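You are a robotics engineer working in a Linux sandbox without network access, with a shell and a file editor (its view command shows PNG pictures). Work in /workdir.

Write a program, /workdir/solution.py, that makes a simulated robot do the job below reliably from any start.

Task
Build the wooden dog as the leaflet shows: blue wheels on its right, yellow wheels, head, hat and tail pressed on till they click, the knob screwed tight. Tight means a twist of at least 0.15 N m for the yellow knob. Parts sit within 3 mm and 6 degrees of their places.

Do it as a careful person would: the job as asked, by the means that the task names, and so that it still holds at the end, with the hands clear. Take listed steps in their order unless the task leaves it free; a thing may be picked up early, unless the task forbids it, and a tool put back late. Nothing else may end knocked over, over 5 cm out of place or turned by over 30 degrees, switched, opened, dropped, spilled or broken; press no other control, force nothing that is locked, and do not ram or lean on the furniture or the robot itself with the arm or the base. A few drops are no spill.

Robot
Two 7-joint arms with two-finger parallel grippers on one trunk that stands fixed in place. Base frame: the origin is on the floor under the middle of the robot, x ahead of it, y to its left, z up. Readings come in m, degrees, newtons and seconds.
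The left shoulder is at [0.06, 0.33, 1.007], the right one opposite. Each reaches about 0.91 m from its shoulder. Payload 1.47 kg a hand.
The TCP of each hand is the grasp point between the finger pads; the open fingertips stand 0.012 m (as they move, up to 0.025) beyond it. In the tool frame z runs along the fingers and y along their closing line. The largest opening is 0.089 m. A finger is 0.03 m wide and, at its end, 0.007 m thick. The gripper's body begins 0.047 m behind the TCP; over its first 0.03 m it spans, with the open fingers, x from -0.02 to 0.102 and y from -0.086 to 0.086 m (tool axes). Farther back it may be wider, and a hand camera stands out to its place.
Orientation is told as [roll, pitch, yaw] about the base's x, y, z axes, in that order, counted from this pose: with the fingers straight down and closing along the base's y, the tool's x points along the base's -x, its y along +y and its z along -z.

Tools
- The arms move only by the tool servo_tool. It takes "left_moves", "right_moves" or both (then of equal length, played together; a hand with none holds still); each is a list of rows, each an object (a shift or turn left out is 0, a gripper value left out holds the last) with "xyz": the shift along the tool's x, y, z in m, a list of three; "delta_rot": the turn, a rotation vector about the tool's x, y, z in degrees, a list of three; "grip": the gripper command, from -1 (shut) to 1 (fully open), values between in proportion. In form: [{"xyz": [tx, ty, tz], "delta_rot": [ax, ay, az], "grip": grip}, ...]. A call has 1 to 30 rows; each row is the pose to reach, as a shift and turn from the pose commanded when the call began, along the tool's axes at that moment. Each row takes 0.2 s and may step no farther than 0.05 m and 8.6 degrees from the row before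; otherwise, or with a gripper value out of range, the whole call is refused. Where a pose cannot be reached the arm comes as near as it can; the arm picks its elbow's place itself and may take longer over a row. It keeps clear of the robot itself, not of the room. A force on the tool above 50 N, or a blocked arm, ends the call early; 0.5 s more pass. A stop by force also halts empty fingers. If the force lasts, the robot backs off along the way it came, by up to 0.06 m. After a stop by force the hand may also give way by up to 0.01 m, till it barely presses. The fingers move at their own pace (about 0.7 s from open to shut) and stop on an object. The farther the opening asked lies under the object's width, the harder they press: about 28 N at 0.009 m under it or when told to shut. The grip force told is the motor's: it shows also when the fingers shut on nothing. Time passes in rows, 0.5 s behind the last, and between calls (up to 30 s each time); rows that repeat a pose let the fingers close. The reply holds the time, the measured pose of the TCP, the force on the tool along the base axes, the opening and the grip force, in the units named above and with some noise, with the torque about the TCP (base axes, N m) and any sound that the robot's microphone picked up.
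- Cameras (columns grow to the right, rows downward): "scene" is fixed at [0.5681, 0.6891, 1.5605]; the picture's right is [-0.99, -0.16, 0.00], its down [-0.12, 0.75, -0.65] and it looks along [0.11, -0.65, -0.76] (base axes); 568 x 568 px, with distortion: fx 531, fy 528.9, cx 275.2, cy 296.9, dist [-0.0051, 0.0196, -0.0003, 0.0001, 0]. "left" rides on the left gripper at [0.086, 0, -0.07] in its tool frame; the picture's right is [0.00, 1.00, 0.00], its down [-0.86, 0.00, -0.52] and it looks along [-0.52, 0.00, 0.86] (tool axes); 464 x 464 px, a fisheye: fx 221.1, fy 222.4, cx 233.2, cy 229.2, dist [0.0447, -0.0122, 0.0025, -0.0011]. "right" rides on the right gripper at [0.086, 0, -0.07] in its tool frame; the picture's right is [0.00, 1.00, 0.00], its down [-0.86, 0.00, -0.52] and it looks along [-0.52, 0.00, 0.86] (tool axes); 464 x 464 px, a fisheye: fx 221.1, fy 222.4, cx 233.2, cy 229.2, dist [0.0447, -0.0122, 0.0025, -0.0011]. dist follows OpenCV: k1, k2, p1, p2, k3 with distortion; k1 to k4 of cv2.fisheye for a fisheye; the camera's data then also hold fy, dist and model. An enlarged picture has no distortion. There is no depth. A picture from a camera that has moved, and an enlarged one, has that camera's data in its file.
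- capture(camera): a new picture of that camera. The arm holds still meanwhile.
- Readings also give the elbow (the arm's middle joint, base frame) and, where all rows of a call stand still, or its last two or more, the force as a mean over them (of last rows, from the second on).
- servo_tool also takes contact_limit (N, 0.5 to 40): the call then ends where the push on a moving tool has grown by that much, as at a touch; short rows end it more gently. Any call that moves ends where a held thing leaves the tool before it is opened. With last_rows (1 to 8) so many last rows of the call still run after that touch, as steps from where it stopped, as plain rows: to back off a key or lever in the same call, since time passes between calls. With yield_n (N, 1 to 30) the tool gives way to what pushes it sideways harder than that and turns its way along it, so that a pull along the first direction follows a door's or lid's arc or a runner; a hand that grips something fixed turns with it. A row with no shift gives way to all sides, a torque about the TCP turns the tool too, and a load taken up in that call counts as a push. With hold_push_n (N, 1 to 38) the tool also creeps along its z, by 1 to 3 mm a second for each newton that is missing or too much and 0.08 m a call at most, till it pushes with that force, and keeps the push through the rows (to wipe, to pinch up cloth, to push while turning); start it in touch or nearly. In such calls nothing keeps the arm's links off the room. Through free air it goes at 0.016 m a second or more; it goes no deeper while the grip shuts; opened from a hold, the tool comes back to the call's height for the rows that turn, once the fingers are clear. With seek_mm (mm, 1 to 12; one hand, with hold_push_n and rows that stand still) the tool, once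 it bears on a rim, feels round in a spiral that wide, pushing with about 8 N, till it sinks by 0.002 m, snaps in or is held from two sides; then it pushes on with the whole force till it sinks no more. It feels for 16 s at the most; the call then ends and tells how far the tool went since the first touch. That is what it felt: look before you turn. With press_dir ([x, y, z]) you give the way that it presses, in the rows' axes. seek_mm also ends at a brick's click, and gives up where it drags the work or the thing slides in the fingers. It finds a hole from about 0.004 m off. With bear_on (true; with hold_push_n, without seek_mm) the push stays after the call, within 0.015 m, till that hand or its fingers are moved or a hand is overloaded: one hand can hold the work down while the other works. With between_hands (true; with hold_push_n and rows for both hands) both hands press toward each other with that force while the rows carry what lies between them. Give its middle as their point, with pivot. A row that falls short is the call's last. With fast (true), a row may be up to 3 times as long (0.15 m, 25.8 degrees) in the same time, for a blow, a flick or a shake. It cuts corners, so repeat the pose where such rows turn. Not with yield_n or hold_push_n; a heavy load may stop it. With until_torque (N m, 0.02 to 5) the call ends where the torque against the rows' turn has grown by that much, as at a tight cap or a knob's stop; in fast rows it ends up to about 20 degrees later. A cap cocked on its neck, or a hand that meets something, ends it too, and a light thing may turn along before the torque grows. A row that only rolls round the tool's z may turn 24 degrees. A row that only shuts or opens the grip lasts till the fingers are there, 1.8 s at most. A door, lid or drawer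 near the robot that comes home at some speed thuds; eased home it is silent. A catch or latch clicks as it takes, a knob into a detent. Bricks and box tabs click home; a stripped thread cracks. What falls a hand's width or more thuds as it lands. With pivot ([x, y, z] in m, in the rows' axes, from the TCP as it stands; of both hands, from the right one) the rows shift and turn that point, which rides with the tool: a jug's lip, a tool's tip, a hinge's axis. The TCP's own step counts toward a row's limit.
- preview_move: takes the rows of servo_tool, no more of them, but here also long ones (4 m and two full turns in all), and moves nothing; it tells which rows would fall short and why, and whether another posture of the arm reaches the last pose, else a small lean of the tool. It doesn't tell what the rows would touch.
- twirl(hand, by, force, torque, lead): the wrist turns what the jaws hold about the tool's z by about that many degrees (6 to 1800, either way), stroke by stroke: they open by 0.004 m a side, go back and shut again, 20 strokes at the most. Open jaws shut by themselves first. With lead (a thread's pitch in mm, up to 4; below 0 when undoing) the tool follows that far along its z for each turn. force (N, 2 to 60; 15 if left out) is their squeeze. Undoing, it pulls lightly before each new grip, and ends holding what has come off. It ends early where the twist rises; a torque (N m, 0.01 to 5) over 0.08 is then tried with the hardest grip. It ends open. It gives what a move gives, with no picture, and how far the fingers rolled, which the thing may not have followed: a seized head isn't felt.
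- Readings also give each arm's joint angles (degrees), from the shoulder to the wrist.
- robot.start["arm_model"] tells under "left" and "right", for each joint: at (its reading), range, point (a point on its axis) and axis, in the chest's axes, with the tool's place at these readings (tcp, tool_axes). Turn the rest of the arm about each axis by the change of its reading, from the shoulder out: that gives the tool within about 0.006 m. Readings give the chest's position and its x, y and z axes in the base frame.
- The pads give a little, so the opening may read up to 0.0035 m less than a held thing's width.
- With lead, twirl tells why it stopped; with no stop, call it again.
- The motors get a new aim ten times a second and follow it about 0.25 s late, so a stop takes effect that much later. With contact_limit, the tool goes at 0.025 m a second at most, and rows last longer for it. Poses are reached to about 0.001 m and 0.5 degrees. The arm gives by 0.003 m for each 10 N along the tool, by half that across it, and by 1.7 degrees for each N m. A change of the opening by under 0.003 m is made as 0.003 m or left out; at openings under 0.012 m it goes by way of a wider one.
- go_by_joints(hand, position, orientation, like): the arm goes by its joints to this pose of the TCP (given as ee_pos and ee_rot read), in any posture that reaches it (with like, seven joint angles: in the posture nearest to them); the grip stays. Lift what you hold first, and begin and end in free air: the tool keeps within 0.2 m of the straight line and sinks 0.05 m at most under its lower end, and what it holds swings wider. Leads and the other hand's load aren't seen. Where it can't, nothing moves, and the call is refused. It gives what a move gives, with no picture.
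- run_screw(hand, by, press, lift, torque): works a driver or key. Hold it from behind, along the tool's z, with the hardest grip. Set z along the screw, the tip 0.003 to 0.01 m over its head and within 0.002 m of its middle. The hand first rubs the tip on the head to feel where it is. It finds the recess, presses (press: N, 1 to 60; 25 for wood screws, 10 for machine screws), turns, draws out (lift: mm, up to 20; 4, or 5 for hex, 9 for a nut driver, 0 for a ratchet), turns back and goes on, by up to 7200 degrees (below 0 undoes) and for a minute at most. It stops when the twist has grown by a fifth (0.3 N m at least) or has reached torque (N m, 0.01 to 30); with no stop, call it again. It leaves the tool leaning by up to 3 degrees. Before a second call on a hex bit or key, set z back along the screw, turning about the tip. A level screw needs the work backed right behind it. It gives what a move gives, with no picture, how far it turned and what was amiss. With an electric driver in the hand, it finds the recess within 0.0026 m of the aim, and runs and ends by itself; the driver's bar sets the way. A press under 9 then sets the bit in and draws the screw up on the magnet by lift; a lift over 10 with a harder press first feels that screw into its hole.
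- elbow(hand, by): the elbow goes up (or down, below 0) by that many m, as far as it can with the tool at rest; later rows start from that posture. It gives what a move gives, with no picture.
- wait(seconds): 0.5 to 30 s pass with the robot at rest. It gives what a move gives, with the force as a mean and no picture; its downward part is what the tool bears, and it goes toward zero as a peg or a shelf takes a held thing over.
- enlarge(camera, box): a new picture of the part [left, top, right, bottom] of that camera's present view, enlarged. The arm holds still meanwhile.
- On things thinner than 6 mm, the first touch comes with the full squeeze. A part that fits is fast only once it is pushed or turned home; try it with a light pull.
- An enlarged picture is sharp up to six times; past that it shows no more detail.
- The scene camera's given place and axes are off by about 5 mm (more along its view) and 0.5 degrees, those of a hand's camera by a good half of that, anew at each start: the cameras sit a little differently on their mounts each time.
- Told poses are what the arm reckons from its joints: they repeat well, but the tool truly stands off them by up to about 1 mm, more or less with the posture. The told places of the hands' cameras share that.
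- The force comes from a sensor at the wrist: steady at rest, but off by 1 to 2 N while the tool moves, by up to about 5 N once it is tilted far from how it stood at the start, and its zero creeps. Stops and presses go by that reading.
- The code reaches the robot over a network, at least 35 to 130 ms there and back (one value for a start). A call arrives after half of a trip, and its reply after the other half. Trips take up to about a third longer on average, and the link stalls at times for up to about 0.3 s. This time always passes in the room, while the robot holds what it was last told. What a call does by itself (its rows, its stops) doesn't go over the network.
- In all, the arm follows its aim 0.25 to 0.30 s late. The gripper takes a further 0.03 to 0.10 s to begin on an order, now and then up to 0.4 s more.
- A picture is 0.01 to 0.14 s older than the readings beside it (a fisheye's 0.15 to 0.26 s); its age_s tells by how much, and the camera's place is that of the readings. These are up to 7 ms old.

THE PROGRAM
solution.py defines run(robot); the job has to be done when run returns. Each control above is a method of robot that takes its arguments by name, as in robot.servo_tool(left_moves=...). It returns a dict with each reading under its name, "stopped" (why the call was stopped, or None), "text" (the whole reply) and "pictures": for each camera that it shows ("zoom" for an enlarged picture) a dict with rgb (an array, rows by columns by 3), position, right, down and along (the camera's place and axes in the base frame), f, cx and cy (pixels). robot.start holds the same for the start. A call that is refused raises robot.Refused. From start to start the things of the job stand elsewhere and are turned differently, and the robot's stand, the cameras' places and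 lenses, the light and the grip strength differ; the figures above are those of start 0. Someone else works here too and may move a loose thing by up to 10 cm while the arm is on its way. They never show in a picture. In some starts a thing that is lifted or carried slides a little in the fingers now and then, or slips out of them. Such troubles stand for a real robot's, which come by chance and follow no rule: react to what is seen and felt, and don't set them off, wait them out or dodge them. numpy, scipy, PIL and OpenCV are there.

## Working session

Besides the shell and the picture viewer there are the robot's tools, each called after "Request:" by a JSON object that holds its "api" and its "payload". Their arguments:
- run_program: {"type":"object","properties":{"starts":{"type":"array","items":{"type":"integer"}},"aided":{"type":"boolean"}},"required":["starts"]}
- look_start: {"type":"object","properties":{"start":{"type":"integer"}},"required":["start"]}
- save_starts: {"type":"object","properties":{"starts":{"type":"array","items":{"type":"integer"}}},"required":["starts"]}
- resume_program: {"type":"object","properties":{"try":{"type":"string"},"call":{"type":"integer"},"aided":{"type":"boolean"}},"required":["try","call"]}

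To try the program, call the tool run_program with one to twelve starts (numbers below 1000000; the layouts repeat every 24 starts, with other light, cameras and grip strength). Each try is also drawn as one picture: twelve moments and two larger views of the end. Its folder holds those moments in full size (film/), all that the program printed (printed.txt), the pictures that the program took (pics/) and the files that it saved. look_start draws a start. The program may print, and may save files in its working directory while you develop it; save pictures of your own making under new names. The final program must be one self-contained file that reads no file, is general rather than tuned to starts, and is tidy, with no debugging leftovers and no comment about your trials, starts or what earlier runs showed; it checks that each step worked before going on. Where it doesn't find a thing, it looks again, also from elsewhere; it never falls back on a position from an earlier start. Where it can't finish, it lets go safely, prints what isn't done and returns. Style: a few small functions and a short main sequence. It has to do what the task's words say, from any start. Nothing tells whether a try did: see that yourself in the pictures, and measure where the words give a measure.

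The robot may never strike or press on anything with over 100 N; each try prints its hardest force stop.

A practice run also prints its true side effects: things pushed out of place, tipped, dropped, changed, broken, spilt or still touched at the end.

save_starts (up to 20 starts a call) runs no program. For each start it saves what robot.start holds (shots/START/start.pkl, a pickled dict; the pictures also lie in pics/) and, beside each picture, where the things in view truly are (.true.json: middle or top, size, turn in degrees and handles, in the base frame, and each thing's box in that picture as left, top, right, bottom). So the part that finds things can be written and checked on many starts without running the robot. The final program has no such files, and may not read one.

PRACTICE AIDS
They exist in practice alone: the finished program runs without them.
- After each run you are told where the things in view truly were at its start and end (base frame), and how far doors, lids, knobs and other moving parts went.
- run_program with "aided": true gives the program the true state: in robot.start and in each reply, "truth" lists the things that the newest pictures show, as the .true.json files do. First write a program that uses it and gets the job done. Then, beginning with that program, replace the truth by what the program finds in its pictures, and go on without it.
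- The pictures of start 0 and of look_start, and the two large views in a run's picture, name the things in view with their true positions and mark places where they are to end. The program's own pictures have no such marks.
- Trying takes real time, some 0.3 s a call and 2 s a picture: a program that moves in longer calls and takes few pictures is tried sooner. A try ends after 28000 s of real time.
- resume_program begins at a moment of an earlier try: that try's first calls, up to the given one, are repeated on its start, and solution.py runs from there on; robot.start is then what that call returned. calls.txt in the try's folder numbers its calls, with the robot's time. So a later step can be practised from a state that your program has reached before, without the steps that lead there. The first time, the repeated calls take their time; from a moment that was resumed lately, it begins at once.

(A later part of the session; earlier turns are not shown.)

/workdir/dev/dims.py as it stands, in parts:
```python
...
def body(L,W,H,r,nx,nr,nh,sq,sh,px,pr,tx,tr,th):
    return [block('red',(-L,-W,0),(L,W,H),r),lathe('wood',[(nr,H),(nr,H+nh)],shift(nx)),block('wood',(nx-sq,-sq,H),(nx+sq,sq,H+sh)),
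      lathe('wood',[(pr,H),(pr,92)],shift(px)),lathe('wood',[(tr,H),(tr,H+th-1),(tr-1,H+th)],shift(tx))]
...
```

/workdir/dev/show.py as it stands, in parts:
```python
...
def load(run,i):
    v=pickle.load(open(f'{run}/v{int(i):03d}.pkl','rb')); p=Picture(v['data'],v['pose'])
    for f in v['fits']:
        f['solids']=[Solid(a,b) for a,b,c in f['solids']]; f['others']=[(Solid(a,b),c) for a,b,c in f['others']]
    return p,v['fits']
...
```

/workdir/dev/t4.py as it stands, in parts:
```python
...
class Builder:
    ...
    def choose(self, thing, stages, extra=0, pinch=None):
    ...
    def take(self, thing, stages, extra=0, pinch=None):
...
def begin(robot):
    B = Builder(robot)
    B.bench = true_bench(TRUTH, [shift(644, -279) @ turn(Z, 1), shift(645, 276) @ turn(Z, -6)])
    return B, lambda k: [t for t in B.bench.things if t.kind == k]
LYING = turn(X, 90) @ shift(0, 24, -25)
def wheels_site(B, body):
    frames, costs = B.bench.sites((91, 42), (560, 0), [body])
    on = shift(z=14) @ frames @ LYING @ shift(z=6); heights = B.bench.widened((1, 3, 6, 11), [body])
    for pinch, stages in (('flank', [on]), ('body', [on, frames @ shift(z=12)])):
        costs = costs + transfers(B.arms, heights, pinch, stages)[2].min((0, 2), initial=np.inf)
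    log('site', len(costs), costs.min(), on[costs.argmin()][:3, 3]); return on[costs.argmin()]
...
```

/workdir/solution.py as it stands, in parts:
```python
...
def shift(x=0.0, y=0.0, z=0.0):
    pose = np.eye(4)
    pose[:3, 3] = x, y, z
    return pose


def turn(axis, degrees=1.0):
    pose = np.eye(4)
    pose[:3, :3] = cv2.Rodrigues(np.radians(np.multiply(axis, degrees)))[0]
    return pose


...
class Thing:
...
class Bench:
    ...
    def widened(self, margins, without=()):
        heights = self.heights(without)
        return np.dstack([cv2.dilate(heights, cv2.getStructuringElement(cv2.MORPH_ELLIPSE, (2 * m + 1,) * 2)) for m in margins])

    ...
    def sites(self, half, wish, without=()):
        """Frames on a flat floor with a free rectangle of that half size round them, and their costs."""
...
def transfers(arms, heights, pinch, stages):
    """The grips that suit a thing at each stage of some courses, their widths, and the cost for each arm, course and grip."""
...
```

```bash
cd /workdir && cat src/c_vision.py src/d_arm.py
```

```text
# ---------------------------------------------------------------- seeing

# Log red/green, log blue/green and brightness of each paint, against those of the wood around it.
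PAINTS = dict(red=(0.92, 0.08, 0.0), blue=(-0.8, 0.8, 0.1), yellow=(0.05, -0.82, 0.02), green=(-0.95, -0.36, 0.0),
              brown=(0.28, -0.11, -0.11), white=(-0.12, 0.27, 0.15), black=(-0.12, 0.33, -0.33))


def sample(image, at):
    return cv2.remap(image, at.astype(np.float32), None, cv2.INTER_LINEAR, borderMode=cv2.BORDER_REPLICATE)


class Picture:
    """An enlarged picture with its camera's pose. 'Placed' solids are pairs of a solid and its pose."""

    def __init__(self, data, pose):
        self.rgb, self.pose = data["rgb"].astype(np.float32), pose
        self.focal, self.centre = data["f"], np.array([data["cx"], data["cy"]])
        logs = np.log(cv2.GaussianBlur(self.rgb, (0, 0), 0.8) + 4)
        tint = np.dstack([logs[..., 0] - logs[..., 1], logs[..., 2] - logs[..., 1], 0.3 * logs.max(2)])
        wood = np.hypot(tint[..., 0] - 0.14, tint[..., 1] + 0.42) < 0.22
        tint -= np.median(tint[wood] if wood.any() else tint[0], axis=0)
        self.paints = {}
        for name, full in PAINTS.items():
            full = np.float32(full)
            share = np.clip(tint @ full / (full @ full), 0.85, 1.6)
            self.paints[name] = np.clip(1.1 - norm(tint - share[..., None] * full, axis=2) / norm(full) / 0.7, 0, 1)

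    def pixels(self, points):
        seen = carry(inv(self.pose), points)
        return self.centre + self.focal * seen[:, :2] / np.maximum(seen[:, 2:], 1)

    def rays(self, pixels):
        return np.c_[(pixels - self.centre) / self.focal, np.ones(len(pixels))] @ self.pose[:3, :3].T

    def foremost(self, pixels, placed):
        """Which of the placed solids shows at each pixel; one past the last where none does."""
        rays, depths = self.rays(pixels), np.full((len(placed) + 1, len(pixels)), np.inf)
        depths[-1] = 1e6
        for depth, (solid, pose) in zip(depths, placed):
            outline = self.pixels(carry(pose, solid.points))
            near = ((pixels >= outline.min(0)) & (pixels <= outline.max(0))).all(1)
            depth[near] = solid.depth(carry(inv(pose), self.pose[:3, 3]), rays[near] @ pose[:3, :3])
        return depths.argmin(0)

    def outline(self, solid, pose):
        """Points of a solid along its outline, and the outline's outward normals in the picture."""
        flat = self.pixels(carry(pose, solid.points))
        first = cv2.convexHull(flat.astype(np.float32), returnPoints=False)[:, 0]
        second = np.roll(first, -1)
        sides = flat[second] - flat[first]
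        lengths = norm(sides, axis=1) + 1e-9
        along = np.arange(2, min(lengths.sum(), 3000), 4)
        k = np.searchsorted(lengths.cumsum(), along)
        share = ((along - lengths.cumsum()[k]) / lengths[k] + 1)[:, None]
        points = solid.points[first[k]] * (1 - share) + solid.points[second[k]] * share
        return points, sides[k][:, ::-1] * (1, -1) / lengths[k, None]

    def borders(self, solids, pose, others):
        """The outline points that should show as a change of paint, with the paints inside and outside."""
        placed = [(solid, pose) for solid in solids] + others
        paints = np.array([solid.paint for solid, _ in placed] + ["wood"])
        outlines = [self.outline(solid, pose) for solid in solids]
        points, normals = (np.concatenate(column) for column in zip(*outlines))
        owner = np.repeat(np.arange(len(solids)), [len(outline[0]) for outline in outlines])
        pixels = self.pixels(carry(pose, points))
        front = self.foremost(np.concatenate([pixels + d * normals for d in (-3, -0.3, 0.3, 3)]), placed).reshape(4, -1)
        inner, outer = paints[front[1]], paints[front[2]]
        keep = (front[1] == owner) & (inner != outer) & (paints[front[0]] == inner) & (paints[front[3]] == outer)
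        keep &= (np.isin(inner, list(PAINTS)) | np.isin(outer, list(PAINTS))) & (outer != "hand") & (inner != "hand")
        keep &= ((pixels > 5) & (pixels < np.array(self.rgb.shape[1::-1]) - 6)).all(1)
        return [column[keep] for column in (points, pixels, normals, inner, outer)]

    def edges(self, pixels, normals, inner, outer, reach):
        """Where the paint does change, within reach pixels along the normals, and how plainly."""
        steps = np.arange(-reach - 4, reach + 5)
        lines = pixels[:, None] + steps[:, None] * normals[:, None]
        inside = sum(sample(self.paints[name], lines) * ((inner == name) * 1.0 - (outer == name))[:, None] for name in PAINTS)
        drop = cv2.filter2D(inside, -1, np.array([[1, 1, 1, 1, 0, -1, -1, -1, -1]]) / 4)[:, 4:-4]
        found = pixels + ((drop * (1 - 0.3 * (steps[4:-4] / reach) ** 2)).argmax(1) - reach)[:, None] * normals
        fine = np.linspace(-3, 3, 13)
        for _ in range(2):
            change = (np.diff(sample(self.rgb, found[:, None] + fine[:, None] * normals[:, None]), axis=1) ** 2).sum(2) + 1e-6
            found = found + (change @ (fine[1:] - 0.25) / change.sum(1))[:, None] * normals
        return found, np.clip(2 * drop.max(1) - 0.3, 0, 1)

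    def fit(self, solids, pose, spread, others=(), axes=HERE, reaches=(5, 12, 28)):
        """Moves solids onto their edges, by about spread along and round the axes. Gives the pose and the share that fits."""
        frame = axes.copy()
        frame[:3, 3] = carry(pose, solids[0].points.mean(0))
        within = inv(frame) @ pose

        def moved(six):
            return frame @ nudge(six) @ within

        def errors(six, points, found, normals):
            return ((self.pixels(carry(moved(six), points)) - found) * normals).sum(1)

        def misfit(six, edges, weight, scale):
            error = errors(six, *edges) / scale
            return np.r_[six / spread, 0.6 * np.sign(error) * np.sqrt(weight * np.log1p(error ** 2))]

        def attempt(widest):
            six = np.zeros(6)
            for reach in (widest, widest // 2 + 1, widest // 4 + 2, 3):
                points, pixels, normals, inner, outer = self.borders(solids, moved(six), list(others))
                if len(points) < 10:
                    return np.zeros(6), 0.0
                found, weight = self.edges(pixels, normals, inner, outer, reach)
                edges = points, found, normals
                six = least_squares(misfit, six, x_scale=np.minimum(spread, 1), max_nfev=8, args=(edges, weight, max(reach / 4, 0.8))).x
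            return six, np.mean(np.minimum(2 * weight, 1) * (np.abs(errors(six, *edges)) < 1.6))

        six, share = max(map(attempt, reaches), key=lambda result: result[1] - 0.012 * norm(result[0] / spread) ** 2)
        return moved(six), share


# ---------------------------------------------------------------- the arms

OPEN, SLACK = 88.9, 14


def finger_reach(opening):
    """How far the fingertips stand beyond the TCP."""
    return np.sqrt(55 ** 2 - (opening / 2 - 9) ** 2) - 30


def hand_boxes(narrow, wide):
    """The room that the hand takes up, in tool axes, while its fingers go from one opening to the other."""
    tip, inner, outer = finger_reach(narrow), narrow / 2, wide / 2
    finger = [((-15.5, inner, tip - 12), (15.5, outer + 7.5, tip)), ((-15.5, inner, tip - 42), (15.5, outer + 13, tip - 12)),
              ((-15, inner, tip - 58), (15, outer + 28, tip - 42)), ((-15, inner, -95), (15, outer + 48, tip - 58))]
    mirrored = [(np.multiply(low, (1, -1, 1)), np.multiply(high, (1, -1, 1))) for low, high in finger]
    return finger + mirrored + [((-24, -51, -82), (32, 51, -45)), ((-57, -45, -135), (40, 45, -82)),
                                ((40, -16, -100), (114, 16, -64)), ((-45, -45, -260), (45, 45, -135))]


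def box_points(low, high, spacing=14):
    ticks = [np.linspace(a, b, int(abs(b - a) / spacing) + 2) for a, b in zip(low, high)]
    grid = np.stack(np.meshgrid(*ticks), -1).reshape(-1, 3)
    return grid[((grid == low) | (grid == high)).any(1)]


def hand_points(narrow, wide):
    return np.concatenate([box_points(low, high, 6 if high[2] > -25 else 14) for low, high in hand_boxes(narrow, wide)])


class Arm:
    def __init__(self, robot, side):
        self.robot, self.side, self.reading = robot, side, robot.start
        model, chest = robot.start["arm_model"][side], np.array(robot.start["chest position"])
        self.at, self.range = np.radians(model["at"]), np.radians(model["range"])
        self.points, self.axes = 1000 * (model["point"] + chest), np.array(model["axis"])
        self.tool = shift(*1000 * (model["tcp"] + chest))
        self.tool[:3, :3] = Rotation.from_matrix(np.transpose(model["tool_axes"])).as_matrix()
        self.shoulder, self.sign = self.points[1], np.sign(self.points[1, 1])
        self.lens = robot.start["pictures"][side]
        camera = shift(*1000 * np.array(self.lens["position"]))
        camera[:3, :3] = Rotation.from_matrix(np.transpose([self.lens[axis] for axis in ("right", "down", "along")])).as_matrix()
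        self.mount = inv(self.pose) @ camera

    def __getitem__(self, name):
        return np.array(self.reading[f"{self.side}_{name}"])

    @property
    def pose(self):
        pose = shift(*1000 * self["ee_pos"])
        pose[:3, :3] = Rotation.from_euler("xyz", self["ee_rot"], degrees=True).as_matrix()
        return pose @ DOWN

    @property
    def opening(self):
        return 1000 * float(self["opening"])

    def forward(self, q):
        """For rows of joint angles: the tool's axes and place, and each joint's point and axis."""
        R, t, points, axes = np.tile(np.eye(3), (len(q), 1, 1)), np.zeros((len(q), 3)), [], []
        for j in range(7):
            points.append(R @ self.points[j] + t)
            axes.append(R @ self.axes[j])
            R = R @ Rotation.from_rotvec(np.outer(q[:, j] - self.at[j], self.axes[j])).as_matrix()
            t = points[-1] - R @ self.points[j]
        return R @ self.tool[:3, :3], R @ self.tool[:3, 3] + t, np.stack(points, 1), np.stack(axes, 1)

    def posture(self, pose):
        """Easy joint angles (radians) for a pose of the tool, or None."""
        q = np.radians([[0, 20, 0, 90, 0, 60, 0], [-40, 40, 50, 90, -45, 60, 0], [40, 40, -50, 90, 45, 60, 0],
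                        [0, 30, 0, 100, 0, -45, 0]])
        wrist = pose[:3, 3] - 247 * pose[:3, 2] - self.shoulder
        q[:, 0] += np.arctan2(wrist[1], wrist[0])
        q[:, [0, 2, 4]] *= np.sign(self.axes[0][2])
        R, t, points, axes = self.forward(q)
        twist = Rotation.from_matrix(pose[:3, :3] @ R.transpose(0, 2, 1)).as_quat()
        q[:, 6] += 2 * np.arctan2((twist[:, :3] * axes[:, 6]).sum(1), twist[:, 3])
        for _ in range(25):
            R, t, points, axes = self.forward(q)
            miss = np.hstack([pose[:3, 3] - t, 200 * Rotation.from_matrix(pose[:3, :3] @ R.transpose(0, 2, 1)).as_rotvec()])
            J = np.concatenate([np.cross(axes, t[:, None] - points), 200 * axes], 2)
            JJ = J.transpose(0, 2, 1) @ J
            change = (J @ np.linalg.solve(JJ + 200 * np.eye(6), miss[..., None]))[..., 0]
            q = q + change / np.maximum(1, 2 * np.abs(change).max(1, keepdims=True))
        q = (q + np.pi) % (2 * np.pi) - np.pi
        room = np.degrees(np.minimum(q - self.range[:, 0], self.range[:, 1] - q).min(1))
        cost = 3 / np.maximum(room, 1) + 20 / np.sqrt(np.abs(np.linalg.eigvalsh(JJ)[:, 0]) + 1) - points[:, 3, 2] / 500
        cost[(norm(miss, axis=1) > 0.5) | (room < 5)] = np.inf
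        return q[cost.argmin()] if np.isfinite(cost.min()) else None

    def strain(self, poses):
        """A rough cost of poses of the tool: stretched out, leaning far over, or with the wrist wound up."""
        wrist = poses[..., :3, 3] - 247 * poses[..., :3, 2] - self.shoulder
        length = norm(wrist, axis=-1)
        ahead = (wrist * poses[..., :3, 2]).sum(-1) / length
        spare = 645 + 76 * np.sqrt(1 - ahead ** 2) - length
        cost = 20 / np.maximum(spare, 1) + 0.15 * (1 - (wrist * poses[..., :3, 0]).sum(-1) / length) ** 2
        cost += 2 * (1 + poses[..., 2, 2]) ** 2 + 4 * np.minimum(ahead, 0) ** 2
        return np.where((spare > 12) & (length > 270) & (poses[..., 2, 2] < -0.35), cost, np.inf)

    def way(self, goal):
        """Poses along the straight line to the goal, turning the way round that the wrist allows."""
        def bearing(place):
            return np.degrees(np.arctan2(*(place - self.shoulder)[1::-1])) + 180

        def numbers(pose):
            lean = np.cross(pose[:3, 2], Z)
            lean *= np.degrees(np.arctan2(norm(lean), -pose[2, 2])) / (norm(lean) + 1e-12)
            yaw = apart(HERE, turn(-lean) @ pose @ DOWN)[5]
            return np.r_[pose[:3, 3], lean, (yaw - bearing(pose[:3, 3]) + 180) % 360 - 180]

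        ends = numbers(self.pose), numbers(goal)
        count = int(np.abs((ends[1] - ends[0]) / (30, 30, 30, 12, 12, 12, 12)).max()) + 2
        return np.array([nudge(n[:6]) @ turn(Z, n[6] + bearing(n[:3])) @ DOWN for n in np.linspace(*ends, count)])

    def rows(self, rows, **options):
        self.reading = self.robot.servo_tool(**{self.side + "_moves": rows}, **options)
        return self.reading["stopped"]

    def follow(self, poses, pace=35, **options):
        """Takes the tool through the poses along straight lines and lets it rest. Gives the reason of a stop."""
        path = [self.pose]
        for pose in poses:
            start, step = path[-1], apart(path[-1], pose)
            count = int(max(norm(step[:3]) / pace, norm(step[3:]) / 7)) + 1
            path += [start @ nudge(step * (i + 1) / count) for i in range(count)]
        for first in range(0, len(path) - 1, 20):
            steps = [apart(path[first], pose) for pose in path[first + 1:first + 21]]
            rows = [dict(xyz=list(step[:3] / 1000), delta_rot=list(step[3:])) for step in steps]
            if self.rows(rows + rows[-1:], **options):
                return self.reading["stopped"]

    def go(self, *poses, pace=35, within=0.5):
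        """Like follow, through free air, and makes sure of the last pose."""
        for _ in range(4):
            if self.follow(poses, pace):
                raise Failed(f"the {self.side} arm was stopped: {self.reading['stopped']}")
            miss, poses = norm(apart(self.pose, poses[-1]) * (1, 1, 1, 1.5, 1.5, 1.5)), poses[-1:]
            if miss < within:
                return
        if miss > within + 2:
            raise Failed(f"the {self.side} arm fell short")

    def jump(self, pose):
        like = self.posture(pose)
        try:
            self.reading = self.robot.go_by_joints(
                hand=self.side, position=list(pose[:3, 3] / 1000), **({} if like is None else dict(like=list(np.degrees(like)))),
                orientation=list(Rotation.from_matrix((pose @ DOWN)[:3, :3]).as_euler("xyz", degrees=True)))
        except self.robot.Refused as refusal:
            raise Failed(f"the {self.side} arm found no way: {refusal}")

    def grip(self, opening):
        self.rows([dict(grip=float(np.clip(2 * opening / OPEN - 1, -1, 1)))] * 2)

    def push(self, newtons, rows=8, **options):
        """Pushes straight down with that force."""
        return self.rows([dict(xyz=[0, 0, 0])] * rows, hold_push_n=newtons, press_dir=list(-self.pose[2, :3]), **options)

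    def placed(self):
        return [(block("hand", low, high), self.pose) for low, high in hand_boxes(self.opening - 1, self.opening + 3)[:9]]

    def look(self, points):
        """A picture, at rest, of the part of the fisheye's view that holds the points."""
        self.reading = self.robot.wait(seconds=0.5)
        seen = carry(inv(self.pose @ self.mount), points)
        aside = norm(seen[:, :2], axis=1, keepdims=True) + 1e-9
        flat = np.clip(self.lens["f"] * np.arctan2(aside, seen[:, 2:]) * seen[:, :2] / aside, (-150, -210), (150, 110))
        half = np.clip(np.ptp(flat, axis=0).max() / 2 + 8, 64, 150)
        middle = np.clip((flat.min(0) + flat.max(0)) / 2, half - 215, 215 - half) + (self.lens["cx"], self.lens["cy"])
        box = np.r_[middle.round() - round(half), middle.round() + round(half)].astype(int).tolist()
        return Picture(self.robot.enlarge(camera=self.side, box=box)["pictures"]["zoom"], self.pose @ self.mount)

    def calibrate(self):
        """Finds the camera's true place on the hand from a picture of the open fingertips."""
        outline = (13.3, 12), (15.3, 10), (15.3, -25)
        tips = [Solid("black", [(end * x, side * (self.opening / 2 + y), z) for end in (-1, 1) for y in (1, 7.4) for x, z in outline])
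                for side in (-1, 1)]
        rest = [(block("hand", (-20, side * 49, -60), (20, side * 70, -4)), self.pose) for side in (-1, 1)]
        rest.append((block("hand", (-20, -70, -80), (20, 70, -15)), self.pose))
        picture = self.look(carry(self.pose, np.array([(0, -64, 10), (0, 64, 10)])))
        pose, share = picture.fit(tips, self.pose, (5, 5, 5, 0.01, 0.01, 0.01), rest, reaches=(12, 28, 48))
        if share > 0.7:
            self.mount = inv(pose) @ picture.pose
        return share > 0.7
```

```bash
cd /workdir && cat src/e_bench.py dev/t4.py
```

```text
# ---------------------------------------------------------------- the bench

TABLE, TRAY_FLOOR, TRAY_RIM, TRAY_HALF = 705, 710, 719, np.array([135, 150])
CORNER, SIZE = np.array([250, -850]), (1700, 900)


def cells(points):
    """The row and the column of points in the bench's maps, which have a cell for each square mm."""
    at = np.rint(points[..., :2] - CORNER).astype(np.int32)
    return np.clip(at[..., 1], 0, SIZE[0] - 1), np.clip(at[..., 0], 0, SIZE[1] - 1)


def covered(points):
    mask = np.zeros(SIZE, np.uint8)
    cv2.fillConvexPoly(mask, cv2.convexHull(np.stack(cells(points)[::-1], 1)), 1)
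    return mask > 0


def tray_corners(tray, inset=0):
    return carry(tray, np.array([(x, y, 0) for x in (-1, 1) for y in (-1, 1)]) * np.r_[TRAY_HALF - inset, 0])


class Bench:
    """The trays and the things on the table, and where they leave room."""

    def __init__(self, trays):
        self.things, self.ground = [], np.full(SIZE, TABLE, np.float32)
        for tray in trays:
            self.ground[covered(tray_corners(tray))] = TRAY_RIM
            self.ground[covered(tray_corners(tray, 6))] = TRAY_FLOOR
        corners = np.concatenate([tray_corners(tray) for tray in trays])
        self.usable = covered(corners)
        self.back = corners[:, 0].max()
        behind = np.arange(SIZE[1]) + CORNER[0] - self.back
        self.clutter = TABLE + np.interp(behind, (8, 10, 40, 110), (0, 65, 75, 280)).astype(np.float32)

    def heights(self, without=()):
        heights = np.maximum(self.ground, self.clutter)
        for thing in self.things:
            for solid, pose in thing.placed() if thing not in without else ():
                points = carry(pose, solid.points)
                under = covered(points)
                heights[under] = np.maximum(heights[under], points[:, 2].max())
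        return heights

    def widened(self, margins, without=()):
        heights = self.heights(without)
        return np.dstack([cv2.dilate(heights, cv2.getStructuringElement(cv2.MORPH_ELLIPSE, (2 * m + 1,) * 2)) for m in margins])

    def settle(self, thing, pose):
        """The pose, moved up or down till the thing rests on the table or the tray under its middle."""
        points = thing.points(pose)
        floor = TRAY_FLOOR if np.median(self.ground[cells(points)]) > TABLE else TABLE
        return shift(z=floor - points[:, 2].min()) @ pose

    def sites(self, half, wish, without=()):
        """Frames on a flat floor with a free rectangle of that half size round them, and their costs."""
        blocked = (self.heights(without) > TRAY_FLOOR) | ~self.usable
        room = cv2.distanceTransform(np.uint8(~blocked), cv2.DIST_L2, 5)
        places = np.array([(x, y, 0) for x in range(380, 800, 8) for y in range(-480, 481, 8)], float)
        places = places[room[cells(places)] > min(half)]
        places[:, 2] = self.ground[cells(places)]
        patch, frames, costs = box_points((-half[0], -half[1], 0), (*half, 0), 8)[::2], [], []
        for yaw in range(0, 360, 15):
            spare = room[cells(places[:, None] + carry(turn(Z, yaw), patch))].min(1)
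            cost = np.where(spare > 4, 10 / (spare + 0.1) + norm(places[:, :2] - wish, axis=1) / 150, np.inf)
            while np.isfinite(cost).any():
                frames.append(shift(*places[cost.argmin()]) @ turn(Z, yaw))
                costs.append(cost.min())
                cost[norm(places - frames[-1][:3, 3], axis=1) < 70] = np.inf
        best = np.argsort(costs)[:48]
        return np.reshape(frames, (-1, 4, 4))[best], np.array(costs)[best]


def lifts(heights, poses, points):
    """How far each pose would have to rise for its points to clear each map of heights."""
    result = np.empty((len(poses), heights.shape[2]))
    for i in range(0, len(poses), 200):
        some = poses[i:i + 200].astype(np.float32)
        cloud = points.astype(np.float32) @ some[:, :3, :3].transpose(0, 2, 1) + some[:, None, :3, 3]
        result[i:i + 200] = (heights[cells(cloud)] - cloud[..., 2:]).max(1)
    return result


def grips_of(pinch):
    """The poses of the tool in a part's frame that pinch it, with their widths and costs."""
    grips = []
    for frame, width, yaws, extra in PINCHES[pinch]:
        for tilt in (0, 15, -15, 30, -30, 45, -45, 60, -60, 68, -68, 95, -95, 135, -135):
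            for aside, depth, cost in ((0, 11, 0), (0, 7.5, 0.1), (0, 4, 0.3), (0, 1, 1), (0, -1.5, 3), (7, 4, 0.6), (-7, 4, 0.6)):
                tool = turn(Y, tilt) @ DOWN @ shift(aside, 0, depth - finger_reach(width))
                grips += [(frame @ turn(Z, yaw) @ tool, width, extra + cost + abs(tilt) / 100) for yaw in yaws]
    return [np.array(column) for column in zip(*grips)]


def transfers(arms, heights, pinch, stages):
    """The grips that suit a thing at each stage of some courses, their widths, and the cost for each arm, course and grip."""
    grips, widths, costs = grips_of(pinch)
    for stage in stages:
        poses = np.reshape(stage, (-1, 1, 4, 4)) @ grips
        costs = costs + np.array([arm.strain(poses) for arm in arms])
        poses = np.broadcast_to(poses, costs.shape[1:] + (4, 4))
        for width in set(widths):
            some = np.isfinite(costs).any(0) & (widths == width)
            unique, index = np.unique(poses[some].round(2) + 0.0, axis=0, return_inverse=True)
            touching = lifts(heights, unique, hand_points(width, width + SLACK)) > -1.5
            costs[:, some] += np.where(touching, (np.inf, 2, 0.7, 0.2), 0).sum(1)[index.ravel()]
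        some = np.isfinite(costs).any((0, 1))
        grips, widths, costs = grips[some], widths[some], costs[..., some]
    return grips, widths, costs

RESTING, HELD = (8, 8, 0.7, 0.3, 0.3, 8), (2.5, 0.4, 2.5, 0.6, 2, 0.6)
class Builder:
    def __init__(self, robot):
        self.robot = robot; self.arms = [Arm(robot, "left"), Arm(robot, "right")]; self.working = None
    def checkpoint(self):
        pickle.dump(([(t.kind, t.pose, [(s.paint, s.points) for s in t.solids]) for t in self.bench.things], [a.mount for a in self.arms]), open('c%03d.pkl' % self.robot.n, 'wb'))
    def park(self, arm):
        pose = shift(450, 450 * arm.sign, 1000) @ turn(Z, 180) @ DOWN
        if norm(apart(arm.pose, pose)) > 10:
            self.travel(arm, pose)
    def travel(self, arm, pose, held=None):
        points = hand_points(arm.opening, arm.opening)
        if held:
            own = held.points(HERE)
            points = np.r_[points, carry(inv(arm.pose) @ held.pose, box_points(own.min(0), own.max(0)))]; grip = inv(arm.pose) @ held.pose
        way = arm.way(pose)
        clear = way[:, 2, 3] + lifts(self.bench.widened([12], [held]), way, points)[:, 0] + 12
        end = shift(z=max(clear[-1] - pose[2, 3], 0)) @ pose
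        way[:, 2, 3] = np.maximum(way[:, 2, 3], clear.max())
        arm.go(*way, end, within=3)
        if held: held.pose = arm.pose @ grip
    def others(self, arm, thing):
        return arm.placed() + [p for t in self.bench.things if t is not thing and norm(t.pose[:3, 3] - thing.pose[:3, 3]) < 220 for p in t.placed()]
    def locate(self, arm, picture, thing, spread=RESTING, axes=HERE):
        thing.pose, share = picture.fit(thing.solids, thing.pose, spread, self.others(arm, thing), axes)
        return share
    def choose(self, thing, stages, extra=0, pinch=None):
        grips, widths, costs = transfers(self.arms, self.bench.widened((1, 3, 6, 11), [thing]), pinch or thing.kind, [thing.pose] + stages)
        costs = costs + np.reshape(extra, (-1, 1))
        for i in np.argsort(costs, axis=None)[:60]:
            a, k, g = np.unravel_index(i, costs.shape)
            arm, course = self.arms[a], [stage[k] for stage in stages]
            if np.isfinite(costs[a, k, g]) and all(arm.posture(p @ grips[g]) is not None for p in [thing.pose] + course):
                log('   plan', thing.kind, arm.side, 'cost %.2f' % costs[a, k, g], 'grip', apart(DOWN, grips[g]), 'goal', course[-1][:3, 3])
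                return arm, grips[g], widths[g], course[-1]
        raise Failed('no plan')
    def take(self, thing, stages, extra=0, pinch=None):
        log('TAKE', thing.kind, self.robot.n); self.checkpoint()
        arm, grip, width, goal = self.choose(thing, stages, extra, pinch)
        for other in self.arms:
            if other is not arm: self.park(other)
        arm.grip(OPEN)
        tool = thing.pose @ grip; yaw = np.degrees(np.arctan2(-tool[0, 1], tool[1, 1]))
        self.travel(arm, shift(*thing.points().mean(0)[:2], thing.points()[:, 2].max() + 60) @ turn(Z, yaw) @ DOWN)
        picture = arm.look(np.r_[thing.points(shift(-15, -15) @ thing.pose), thing.points(shift(15, 15) @ thing.pose)])
        self.locate(arm, picture, thing)
        arm.grip(width + SLACK)
        self.travel(arm, thing.pose @ grip)
        arm.go(shift(z=arm.pose[2, 3] - (thing.pose @ grip)[2, 3]) @ thing.pose @ grip)
        arm.follow([thing.pose @ grip], pace=4, contact_limit=6)
        arm.grip(0)
        log('    gripped', arm.opening, width, apart(arm.pose, thing.pose @ grip))
        thing.pose = arm.pose @ inv(grip)
        return arm, goal
    def measure(self, arm, thing, *targets):
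        picture = arm.look(np.concatenate([t.points() for t in (thing,) + targets]))
        self.locate(arm, picture, thing, HELD, arm.pose)
        for t in targets: self.locate(arm, picture, t)
    def lower(self, arm, thing, goal, entry):
        hold = inv(thing.pose) @ arm.pose
        arm.go(shift(z=thing.pose[2, 3] - goal[2, 3]) @ goal @ hold)
        arm.follow([shift(z=entry + 4) @ goal @ hold], pace=4, contact_limit=4); log('    near', apart(goal, arm.pose @ inv(hold)))
        arm.go(shift(z=entry + 3) @ goal @ hold, within=0.35); log('    aligned', apart(goal, arm.pose @ inv(hold)))
        stop = arm.follow([shift(z=max(entry - 5, 2)) @ goal @ hold], pace=1.5, contact_limit=3)
        if not stop and entry > 9: stop = arm.follow([shift(z=3) @ goal @ hold], pace=3, contact_limit=4)
        if not stop: stop = arm.follow([shift(z=-3) @ goal @ hold], pace=1, contact_limit=3)
        thing.pose = arm.pose @ inv(hold); log('    lowered', apart(goal, thing.pose))
        return hold
    def release(self, arm, thing):
        arm.grip(arm.opening + SLACK)
        self.travel(arm, shift(z=30) @ arm.pose)
    def roll(self, arm, thing, edge, degrees, drift=0):
        hold, pivot = inv(thing.pose) @ arm.pose, thing.pose @ shift(*edge)
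        aside = np.cross(Z, pivot[:3, 0])
        way = [self.bench.settle(thing, shift(*aside * drift * s) @ pivot @ turn(X, degrees * s) @ shift(*-np.array(edge))) for s in np.linspace(0, 1, 19)]
        floor = thing.points(way[0])[:, 2].min()
        way = [shift(z=floor + 1.5 - thing.points(p)[:, 2].min()) @ p for p in way]
        for i in (0, 6, 12):
            arm.go(*[p @ hold for p in way[i:i + 7]], within=3); log('    roll', arm['wrist_force'], arm['wrist_torque'])
        arm.follow([shift(z=-4) @ arm.pose], pace=1, contact_limit=3)
        thing.pose = self.bench.settle(thing, way[-1])
    def attach(self, body, thing, seat):
        body.solids += [Solid(s.paint, s.points, seat) for s in thing.solids]; self.bench.things.remove(thing)
def spun(pose, step=15): return np.array([pose @ turn(Z, a) for a in range(0, 360, step)])
def begin(robot):
    B = Builder(robot)
    B.bench = true_bench(TRUTH, [shift(644, -279) @ turn(Z, 1), shift(645, 276) @ turn(Z, -6)])
    return B, lambda k: [t for t in B.bench.things if t.kind == k]
LYING = turn(X, 90) @ shift(0, 24, -25)
def wheels_site(B, body):
    frames, costs = B.bench.sites((91, 42), (560, 0), [body])
    on = shift(z=14) @ frames @ LYING @ shift(z=6); heights = B.bench.widened((1, 3, 6, 11), [body])
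    for pinch, stages in (('flank', [on]), ('body', [on, frames @ shift(z=12)])):
        costs = costs + transfers(B.arms, heights, pinch, stages)[2].min((0, 2), initial=np.inf)
    log('site', len(costs), costs.min(), on[costs.argmin()][:3, 3]); return on[costs.argmin()]
def run(robot):
    B, get = begin(robot)
    for arm in B.arms:
        arm.jump(shift(660, 300 * arm.sign, 900) @ turn(Z, 180) @ turn(Y, 45) @ DOWN); log('cal', arm.calibrate(), apart(shift(86,0,-70)@turn([-24.42,-24.42,87.54]), arm.mount))
    body = get('body')[0]
    site = wheels_site(B, body); ghost = Thing('body', site); B.bench.things.append(ghost)
    frames, costs = B.bench.sites((91, 50), (560, 0), [body])
    arm, goal = B.take(body, [frames @ shift(y=24), frames @ turn(X, 90) @ shift(y=24)], costs)
    goal = goal @ shift(y=-24) @ turn(X, -90) @ shift(y=24)
    B.travel(arm, goal @ inv(body.pose) @ arm.pose, body); B.measure(arm, body)
    hold = inv(body.pose) @ arm.pose; arm.follow([shift(z=1.5) @ goal @ hold], pace=3, contact_limit=4); body.pose = arm.pose @ inv(hold)
    B.roll(arm, body, (0, -24, 0), 90); B.release(arm, body); B.bench.things.remove(ghost)
    blues = get('blue wheel')
    for wheel, x in zip(blues, (60, -60)):
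        goal = shift(*carry(site, np.array([x, -38, 12])))
        arm, goal = B.take(wheel, [spun(goal)])
        B.travel(arm, goal @ inv(wheel.pose) @ arm.pose, wheel); B.measure(arm, wheel)
        B.lower(arm, wheel, goal, 0); B.release(arm, wheel)
    arm, goal = B.take(body, [site[None]], pinch='flank')
    B.travel(arm, shift(z=75) @ goal @ shift(z=45) @ inv(body.pose) @ arm.pose, body); B.measure(arm, body, *blues)
    a, b = (w.pose[:3, 3] for w in blues); log('spacing', norm(a - b))
    goal = shift(*(a + b) / 2) @ turn(Z, np.degrees(np.arctan2(*(a - b)[1::-1]))) @ turn(X, 90) @ shift(0, 38, -12)
    B.lower(arm, body, goal, 60); log('BODY DOWN', robot.n)
    B.release(arm, body)
    for wheel, x in zip(blues, (60, -60)): B.attach(body, wheel, shift(x, -38, 12) @ turn(X, -90))
    assert B.locate(arm, arm.look(body.points()), body) > .5
    for wheel, x in zip(get('yellow wheel'), (60, -60)):
        arm, goal = B.take(wheel, [spun(body.pose @ shift(x, 26, 12) @ turn(X, -90))]); rel = inv(body.pose) @ goal
        B.travel(arm, goal @ inv(wheel.pose) @ arm.pose, wheel); B.measure(arm, wheel, body)
        goal = body.pose @ rel
        hold = B.lower(arm, wheel, goal, 10); log('WHEEL DOWN', robot.n)
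        for f in (5, 10, 15, 20, 25, 30, 35):
            arm.push(f, 5); log('   ', f, apart(goal, arm.pose @ inv(hold)))
        arm.follow([shift(z=1) @ goal @ hold]); wheel.pose = goal
        B.release(arm, wheel); picture = arm.look(body.points()); B.locate(arm, picture, body); B.locate(arm, picture, wheel, (1, 1, 3, 1, 1, 1))
        B.attach(body, wheel, rel)
    up = B.bench.settle(body, body.pose @ shift(z=19) @ turn(X, -90) @ shift(z=-19))
    arm, goal = B.take(body, [up[None]])
    B.roll(arm, body, (0, 0, 19), -90); B.release(arm, body)
    B.locate(arm, arm.look(body.points()), body); B.checkpoint()
    log('END', robot.n)
```

```bash
cd /workdir && cat dev/mk.py dev/trace.py dev/aided.py dev/lib.py dev/e3.py dev/t5.py dev/show.py; ls start0 start0/pics shots/0 shots/0/pics; ls runs
```

```text
"""mk.py extra files... : builds solution.py from src + extras (+ tracing)"""
import sys,glob,json
args=sys.argv[1:]
s=''.join(open(f).read() for f in sorted(glob.glob('/workdir/src/[a-z]_*.py')))
for a in args:
    if a.startswith('truth='):
        n=a[6:]; seen={}
        for c in ('scene','left','right'):
            for t in json.load(open(f'/workdir/shots/{n}/pics/000_{c}.true.json'))['things']: seen[t['name'],tuple(t.get('centre',[]))]=t
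        s+='\nTRUTH='+repr([{k:t[k] for k in ('name','centre','yaw','tilt')} for t in seen.values() if 'tilt' in t])+'\n'
    elif a.startswith('start='):
        import pickle,numpy as np
        st=pickle.load(open(f'/workdir/shots/{a[6:]}/start.pkl','rb'))
        plain=lambda v:{k:plain(x) for k,x in v.items() if k not in('rgb','text')} if isinstance(v,dict) else np.asarray(v).tolist()
        s+='\nSTART='+repr(plain(st))+'\n'
    else: s+=open(f'/workdir/dev/{a}.py').read()
open('/workdir/solution.py','w').write(s)


# ---- dev tracing
import pickle, time, traceback
LOG = open('log.txt', 'w'); VIEWS = []
np.set_printoptions(precision=2, suppress=True, linewidth=200)
def log(*a): print(*a, file=LOG, flush=True)
class Traced:
    def __init__(self, robot): self.r, self.start, self.Refused, self.n, self.truth = robot, robot.start, robot.Refused, 0, {}
    def __getattr__(self, name):
        def call(**k):
            try: out = getattr(self.r, name)(**k)
            except self.Refused as e:
                log('      REFUSED', name, e); raise
            self.n += 1
            if 'truth' in out: self.truth = out['truth']
            side = k.get('hand') or ('left' if 'left_moves' in k else 'right' if 'right_moves' in k else None)
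            odd = [l for l in out['text'].split('\n') if not l.startswith(('clock', 'left_', 'right_', 'chest', 'left joints', 'right joints'))]
            opts = {a: b for a, b in k.items() if a not in ('left_moves', 'right_moves', 'hand', 'position', 'orientation', 'like', 'press_dir')}
            if side and (opts or odd or out['stopped'] or VERBOSE):
                log('     #%d t%.0f' % (self.n, out['clock']), name[:5], side[0], opts or '', 1000 * np.array(out[side + '_ee_pos']), 'F', out[side + '_wrist_force'], 'T', out[side + '_wrist_torque'],
                    'w%.1f g%.0f' % (1000 * out[side + '_opening'], out[side + '_grasp_force']), (out['stopped'] or '').replace('the force on the tool changed by as much as was asked','TOUCH')[:90], ' | '.join(l for l in odd if not l.startswith('stopped'))[:300])
            return out
        return call
VERBOSE = False
_init, _fit = Picture.__init__, Picture.fit
def init(self, data, pose):
    _init(self, data, pose); self.view = dict(data={k: data[k] for k in ('rgb', 'f', 'cx', 'cy')}, pose=pose, fits=[]); self.id = len(VIEWS); VIEWS.append(self.id); self.save()
def save(self): pickle.dump(self.view, open('v%03d.pkl' % self.id, 'wb'))
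def fit(self, solids, pose, spread, others=(), axes=HERE, **k):
    out = _fit(self, solids, pose, spread, others, axes, **k)
    pack = lambda S: [(s.paint, s.points.astype(np.float32), p) for s, p in S]
    if len(self.view['fits']) < 12:
        self.view['fits'].append(dict(solids=pack([(s, HERE) for s in solids]), start=pose, spread=spread, others=pack(others), axes=axes, pose=out[0], share=out[1])); self.save()
    log('    v%d fit' % self.id, solids[0].paint, len(solids), 'share %.2f' % out[1], 'at', out[0][:3, 3], 'moved', np.r_[axes[:3, :3].T @ (out[0][:3, 3] - pose[:3, 3]), axes[:3, :3].T @ pose[:3, :3] @ apart(pose, out[0])[3:]])
    return out
Picture.__init__, Picture.fit, Picture.save = init, fit, save
_run = run
def run(robot):
    try: _run(Traced(robot))
    except Exception: log(traceback.format_exc()); print(traceback.format_exc()[-600:])

SH={'wooden dog body':'body','blue wheel with axle':'blue wheel','gold dog collar':'collar','pair of dog ears':'ears','green saddle':'saddle','little drum':'drum','yellow wheel':'yellow wheel','wooden dog head':'head','yellow knob':'knob','wooden dog tail':'tail','little blue hat':'hat'}
def true_bench(truth, trays):
    bench = Bench(trays)
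    for t in truth:
        if t['name'] in SH:
            th = Thing(SH[t['name']], HERE); P = th.points(); c = (P.min(0) + P.max(0)) / 2
            R = turn(Z, t['yaw'] + 180)
            if t['tilt'] > 45: R = R @ (turn(X, 90) if th.kind == 'head' else turn(Y, t['tilt']))
            th.pose = shift(*1000 * np.array(t['centre'])) @ R @ shift(*-c); bench.things.append(th)
    return bench
import sys,glob,pickle,time; sys.path[:0]=['/workdir','/workdir/dev']
for f in sorted(glob.glob('/workdir/src/[a-y]_*.py')): exec(compile(open(f).read(),f,'exec'))
from mont import *
np.set_printoptions(precision=2,suppress=True,linewidth=170)
NOM=shift(86,0,-70)@turn([-24.42,-24.42,87.54])
def draw(pic,items,others=(),k=2,gamma=.7):
    im=cv2.resize((255*(pic.rgb/255)**gamma).astype(np.uint8),None,fx=k,fy=k,interpolation=cv2.INTER_CUBIC)
    for i,(solids,pose) in enumerate(items):
        oth=list(others)+[(s,p) for j,(S,p) in enumerate(items) if j!=i for s in S]
        p,px,n,a,b=pic.borders(solids,pose,oth)
        if not len(p): continue
        f,w=pic.edges(px,n,a,b,3)
        for a,b,c in zip(px,f,w):
            cv2.circle(im,tuple(((a+.5)*k*8-4).astype(int)),4*k,(255,255,255) if c>.3 and norm(a-b)<1.6 else (255,0,255),-1,cv2.LINE_AA,3)
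    return im
exec(open('/workdir/solution.py').read().split('# ---- dev tracing')[0])
import pickle,time
np.set_printoptions(precision=2, suppress=True, linewidth=200)
log=print
class R: start=pickle.load(open('/workdir/shots/0/start.pkl','rb'))
B,get=begin(R); body = get('body')[0]; t=time.time()
site = wheels_site(B, body); print(site,time.time()-t); ghost = Thing('body', site); B.bench.things.append(ghost)
frames, costs = B.bench.sites((91, 50), (560, 0), [body]); print(len(frames),costs[:5])
g=B.choose(body, [frames @ shift(y=24), frames @ turn(X, 90) @ shift(y=24)], costs)[3]; print(g,time.time()-t)
body.pose=g; B.bench.things.remove(ghost); B.choose(body,[site[None]],pinch='flank')

def run(robot):
    now = robot.start; log(list(now)); robot.start = START
    arm = Arm(robot, 'right'); arm.reading = now
    arm.mount = shift(86,0,-70)@turn([-24.42,-24.42,87.54])@nudge([4.77,0.72,-3.01,.11,.03,0])
    body = Thing('body', shift(697.88,-6.99,704.61)@turn(Z,174.5)); hold = inv(body.pose) @ arm.pose; base = body.pose
    def see(tag):
        body.pose = arm.pose @ inv(hold); log(tag, arm['wrist_torque'], arm.opening, arm['grasp_force'])
        arm.look(body.points()).fit(body.solids, body.pose, (3,3,3,5,5,5), arm.placed(), arm.pose)
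    see('gripped')
    arm.go(shift(z=120) @ arm.pose, within=3); see('up')
    goal = shift(599,0,890) @ turn(Z,240) @ turn(X,90)
    way = arm.way(goal @ hold); log(len(way))
    for i in range(2, len(way) + 2, 3):
        arm.go(*way[i-2:i+1], within=3); see('way %d lean %.0f' % (i, np.degrees(np.arccos((arm.pose @ inv(hold))[2,2]))))
"""show.py RUNDIR n n n ... : overlays of the fits in saved views"""
exec(open('/workdir/dev/lib.py').read())
def load(run,i):
    v=pickle.load(open(f'{run}/v{int(i):03d}.pkl','rb')); p=Picture(v['data'],v['pose'])
    for f in v['fits']:
        f['solids']=[Solid(a,b) for a,b,c in f['solids']]; f['others']=[(Solid(a,b),c) for a,b,c in f['others']]
    return p,v['fits']
if __name__=='__main__' and len(sys.argv)>2:
    run=glob.glob('/workdir/runs/'+sys.argv[1])[0]; ims=[]
    for i in sys.argv[2:]:
        p,F=load(run,i); im=(255*(p.rgb/255)**.7).astype(np.uint8).copy()
        for f in F:
            pts,px,n,a,b=p.borders(f['solids'],f['pose'],f['others'])
            if not len(px): continue
            g,w=p.edges(px,n,a,b,3)
            for a,b,c in zip(px,g,w): cv2.circle(im,tuple((a*8).astype(int)),5,(255,255,255) if c>.3 and norm(a-b)<1.6 else (255,0,255),-1,cv2.LINE_AA,3)
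        cv2.putText(im,i,(5,20),0,.7,(0,255,0),2); ims.append(im)
    mont(ims,'/workdir/pics/a.png',min(4,len(ims)))
shots/0:
pics
start.pkl

shots/0/pics:
000_left.json
000_left.png
000_left.true.json
000_right.json
000_right.png
000_right.true.json
000_scene.json
000_scene.png
000_scene.true.json

start0:
pics

start0/pics:
000_left.json
000_left.png
000_right.json
000_right.png
000_scene.json
000_scene.png
003_start0
004_start0
005_start0
006_start0
007_start0
008_start0
009_start1
009_start13
009_start6
010_start0
011_start0
012_start0
```

View /workdir/start0/pics/000_scene.png

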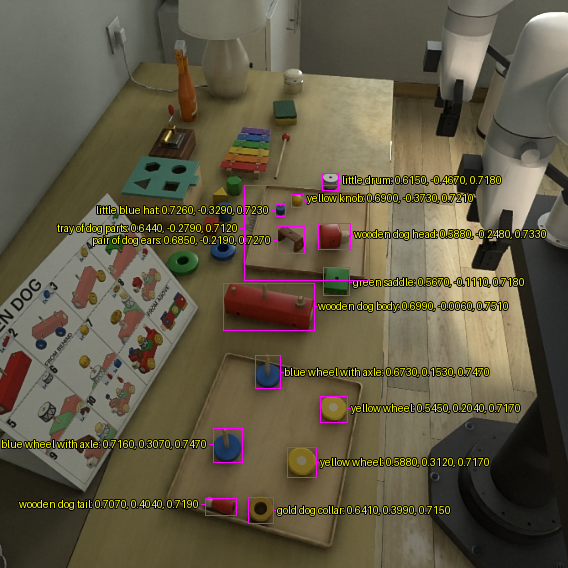

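```bash
cd /workdir && python - <<'E'
s=open('dev/t4.py').read()
s=s.replace("""    site = wheels_site(B, body); ghost = Thing('body', site); B.bench.things.append(ghost)
    frames, costs = B.bench.sites((91, 50), (560, 0), [body])
    arm, goal = B.take(body, [frames @ shift(y=24), frames @ turn(X, 90) @ shift(y=24)], costs)
""","""    site = shift(650, 62, 719) @ turn(Z, -6) @ LYING @ shift(z=6); ghost = Thing('body', site); B.bench.things.append(ghost)
    frames, costs = np.array([shift(690, -25, 705)]), 0
    arm, goal = B.take(body, [frames @ shift(y=24), frames @ turn(X, 90) @ shift(y=24)], costs)
""")
open('dev/t4.py','w').write(s)
open('dev/e3.py','w').write('''exec(open('/workdir/solution.py').read().split('# ---- dev tracing')[0])
import pickle,time
np.set_printoptions(precision=2, suppress=True, linewidth=200)
log=print
class R: start=pickle.load(open('/workdir/shots/0/start.pkl','rb'))
B,get=begin(R); body = get('body')[0]; t=time.time()
site = shift(650, 62, 719) @ turn(Z, -6) @ LYING @ shift(z=6); print(site)
frames = np.array([shift(690, -25, 705)])
g=B.choose(body, [frames @ shift(y=24), frames @ turn(X, 90) @ shift(y=24)], 0)[3]; print(g,time.time()-t)
body.pose=g; B.choose(body,[site[None]],pinch='flank')
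''')
E
python dev/mk.py aided truth=0 t4 trace && cd /tmp && python /workdir/dev/e3.py
```

```text
[[  0.99   0.    -0.1  651.99]
 [ -0.1    0.    -0.99  80.9 ]
 [  0.     1.     0.   743.  ]
 [  0.     0.     0.     1.  ]]Traceback (most recent call last):
  File "/workdir/dev/e3.py", line 9, in <module>
    g=B.choose(body, [frames @ shift(y=24), frames @ turn(X, 90) @ shift(y=24)], 0)[3]; print(g,time.time()-t)
      ~~~~~~~~^^^^^^^^^^^^^^^^^^^^^^^^^^^^^^^^^^^^^^^^^^^^^^^^^^^^^^^^^^^^^^^^^^^^^
  File "<string>", line 605, in choose
Failed: no plan
```

```bash
cd /workdir && cat > dev/e3.py <<'E'
exec(open('/workdir/solution.py').read().split('# ---- dev tracing')[0])
import pickle,time
np.set_printoptions(precision=2, suppress=True, linewidth=200)
log=print
class R: start=pickle.load(open('/workdir/shots/0/start.pkl','rb'))
B,get=begin(R); body = get('body')[0]; t=time.time()
H=B.bench.widened((1,3,6,11),[body])
for x in (640,690):
 for y in (-60,-30,0,30,60):
  for yaw in (0,180):
    f=shift(x,y,705)@turn(Z,yaw)
    g,w,c=transfers(B.arms,H,'body',[body.pose,f@shift(y=24),f@turn(X,90)@shift(y=24)])
    g2,w,c2=transfers(B.arms,H,'flank',[f@turn(X,90)@shift(y=24)])
    print(x,y,yaw,c.min((1,2),initial=np.inf),c2.min((1,2),initial=np.inf), g[c.min((0,1)).argmin()][:3].ravel() if len(g) else '')
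E
cd /tmp && python /workdir/dev/e3.py
```

```text
640 -60 0 [inf inf] [0.68 0.26] 
640 -60 180 [ inf 2.71] [0.36 0.24] [-0.25 -0.87 -0.43 -0.52 -0.43  0.5  -0.75 12.95  0.87  0.   -0.5  83.64]
640 -30 0 [inf inf] [0.47 0.31] 
640 -30 180 [3.72 2.97] [0.31 0.29] [-0.35 -0.71 -0.61  4.72 -0.35  0.71 -0.61 12.72  0.87  0.   -0.5  85.39]
640 0 0 [inf inf] [0.41 0.34] 
640 0 180 [3.68 3.34] [0.25 0.35] [-0.35 -0.71 -0.61  4.72 -0.35  0.71 -0.61 12.72  0.87  0.   -0.5  85.39]
640 30 0 [inf inf] [0.36 0.38] 
640 30 180 [4.81 4.22] [0.22 0.38] [-0.26 -0.71 -0.66  7.47 -0.26  0.71 -0.66 15.47  0.93  0.   -0.37 76.29]
640 60 0 [inf inf] [0.33 0.42] 
640 60 180 [inf inf] [0.19 0.54] 
690 -60 0 [inf inf] [0.85 0.48] 
690 -60 180 [ inf 4.99] [0.49 0.36] [ 0.19  0.87 -0.46  0.32  0.32 -0.5  -0.8  14.41 -0.93  0.   -0.37 89.27]
690 -30 0 [inf inf] [0.66 0.42] 
690 -30 180 [ inf 6.58] [0.42 0.4 ] [-0.26 -0.71 -0.66  5.62 -0.26  0.71 -0.66 13.62  0.93  0.   -0.37 82.78]
690 0 0 [inf inf] [0.59 0.47] 
690 0 180 [10.39  5.09] [0.37 0.46] [-0.26 -0.71 -0.66  7.47 -0.26  0.71 -0.66 15.47  0.93  0.   -0.37 76.29]
690 30 0 [inf inf] [0.53 0.56] 
690 30 180 [inf inf] [0.35 0.56] 
690 60 0 [inf inf] [0.45 0.61] 
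690 60 180 [inf inf] [1.32 1.62] 
```

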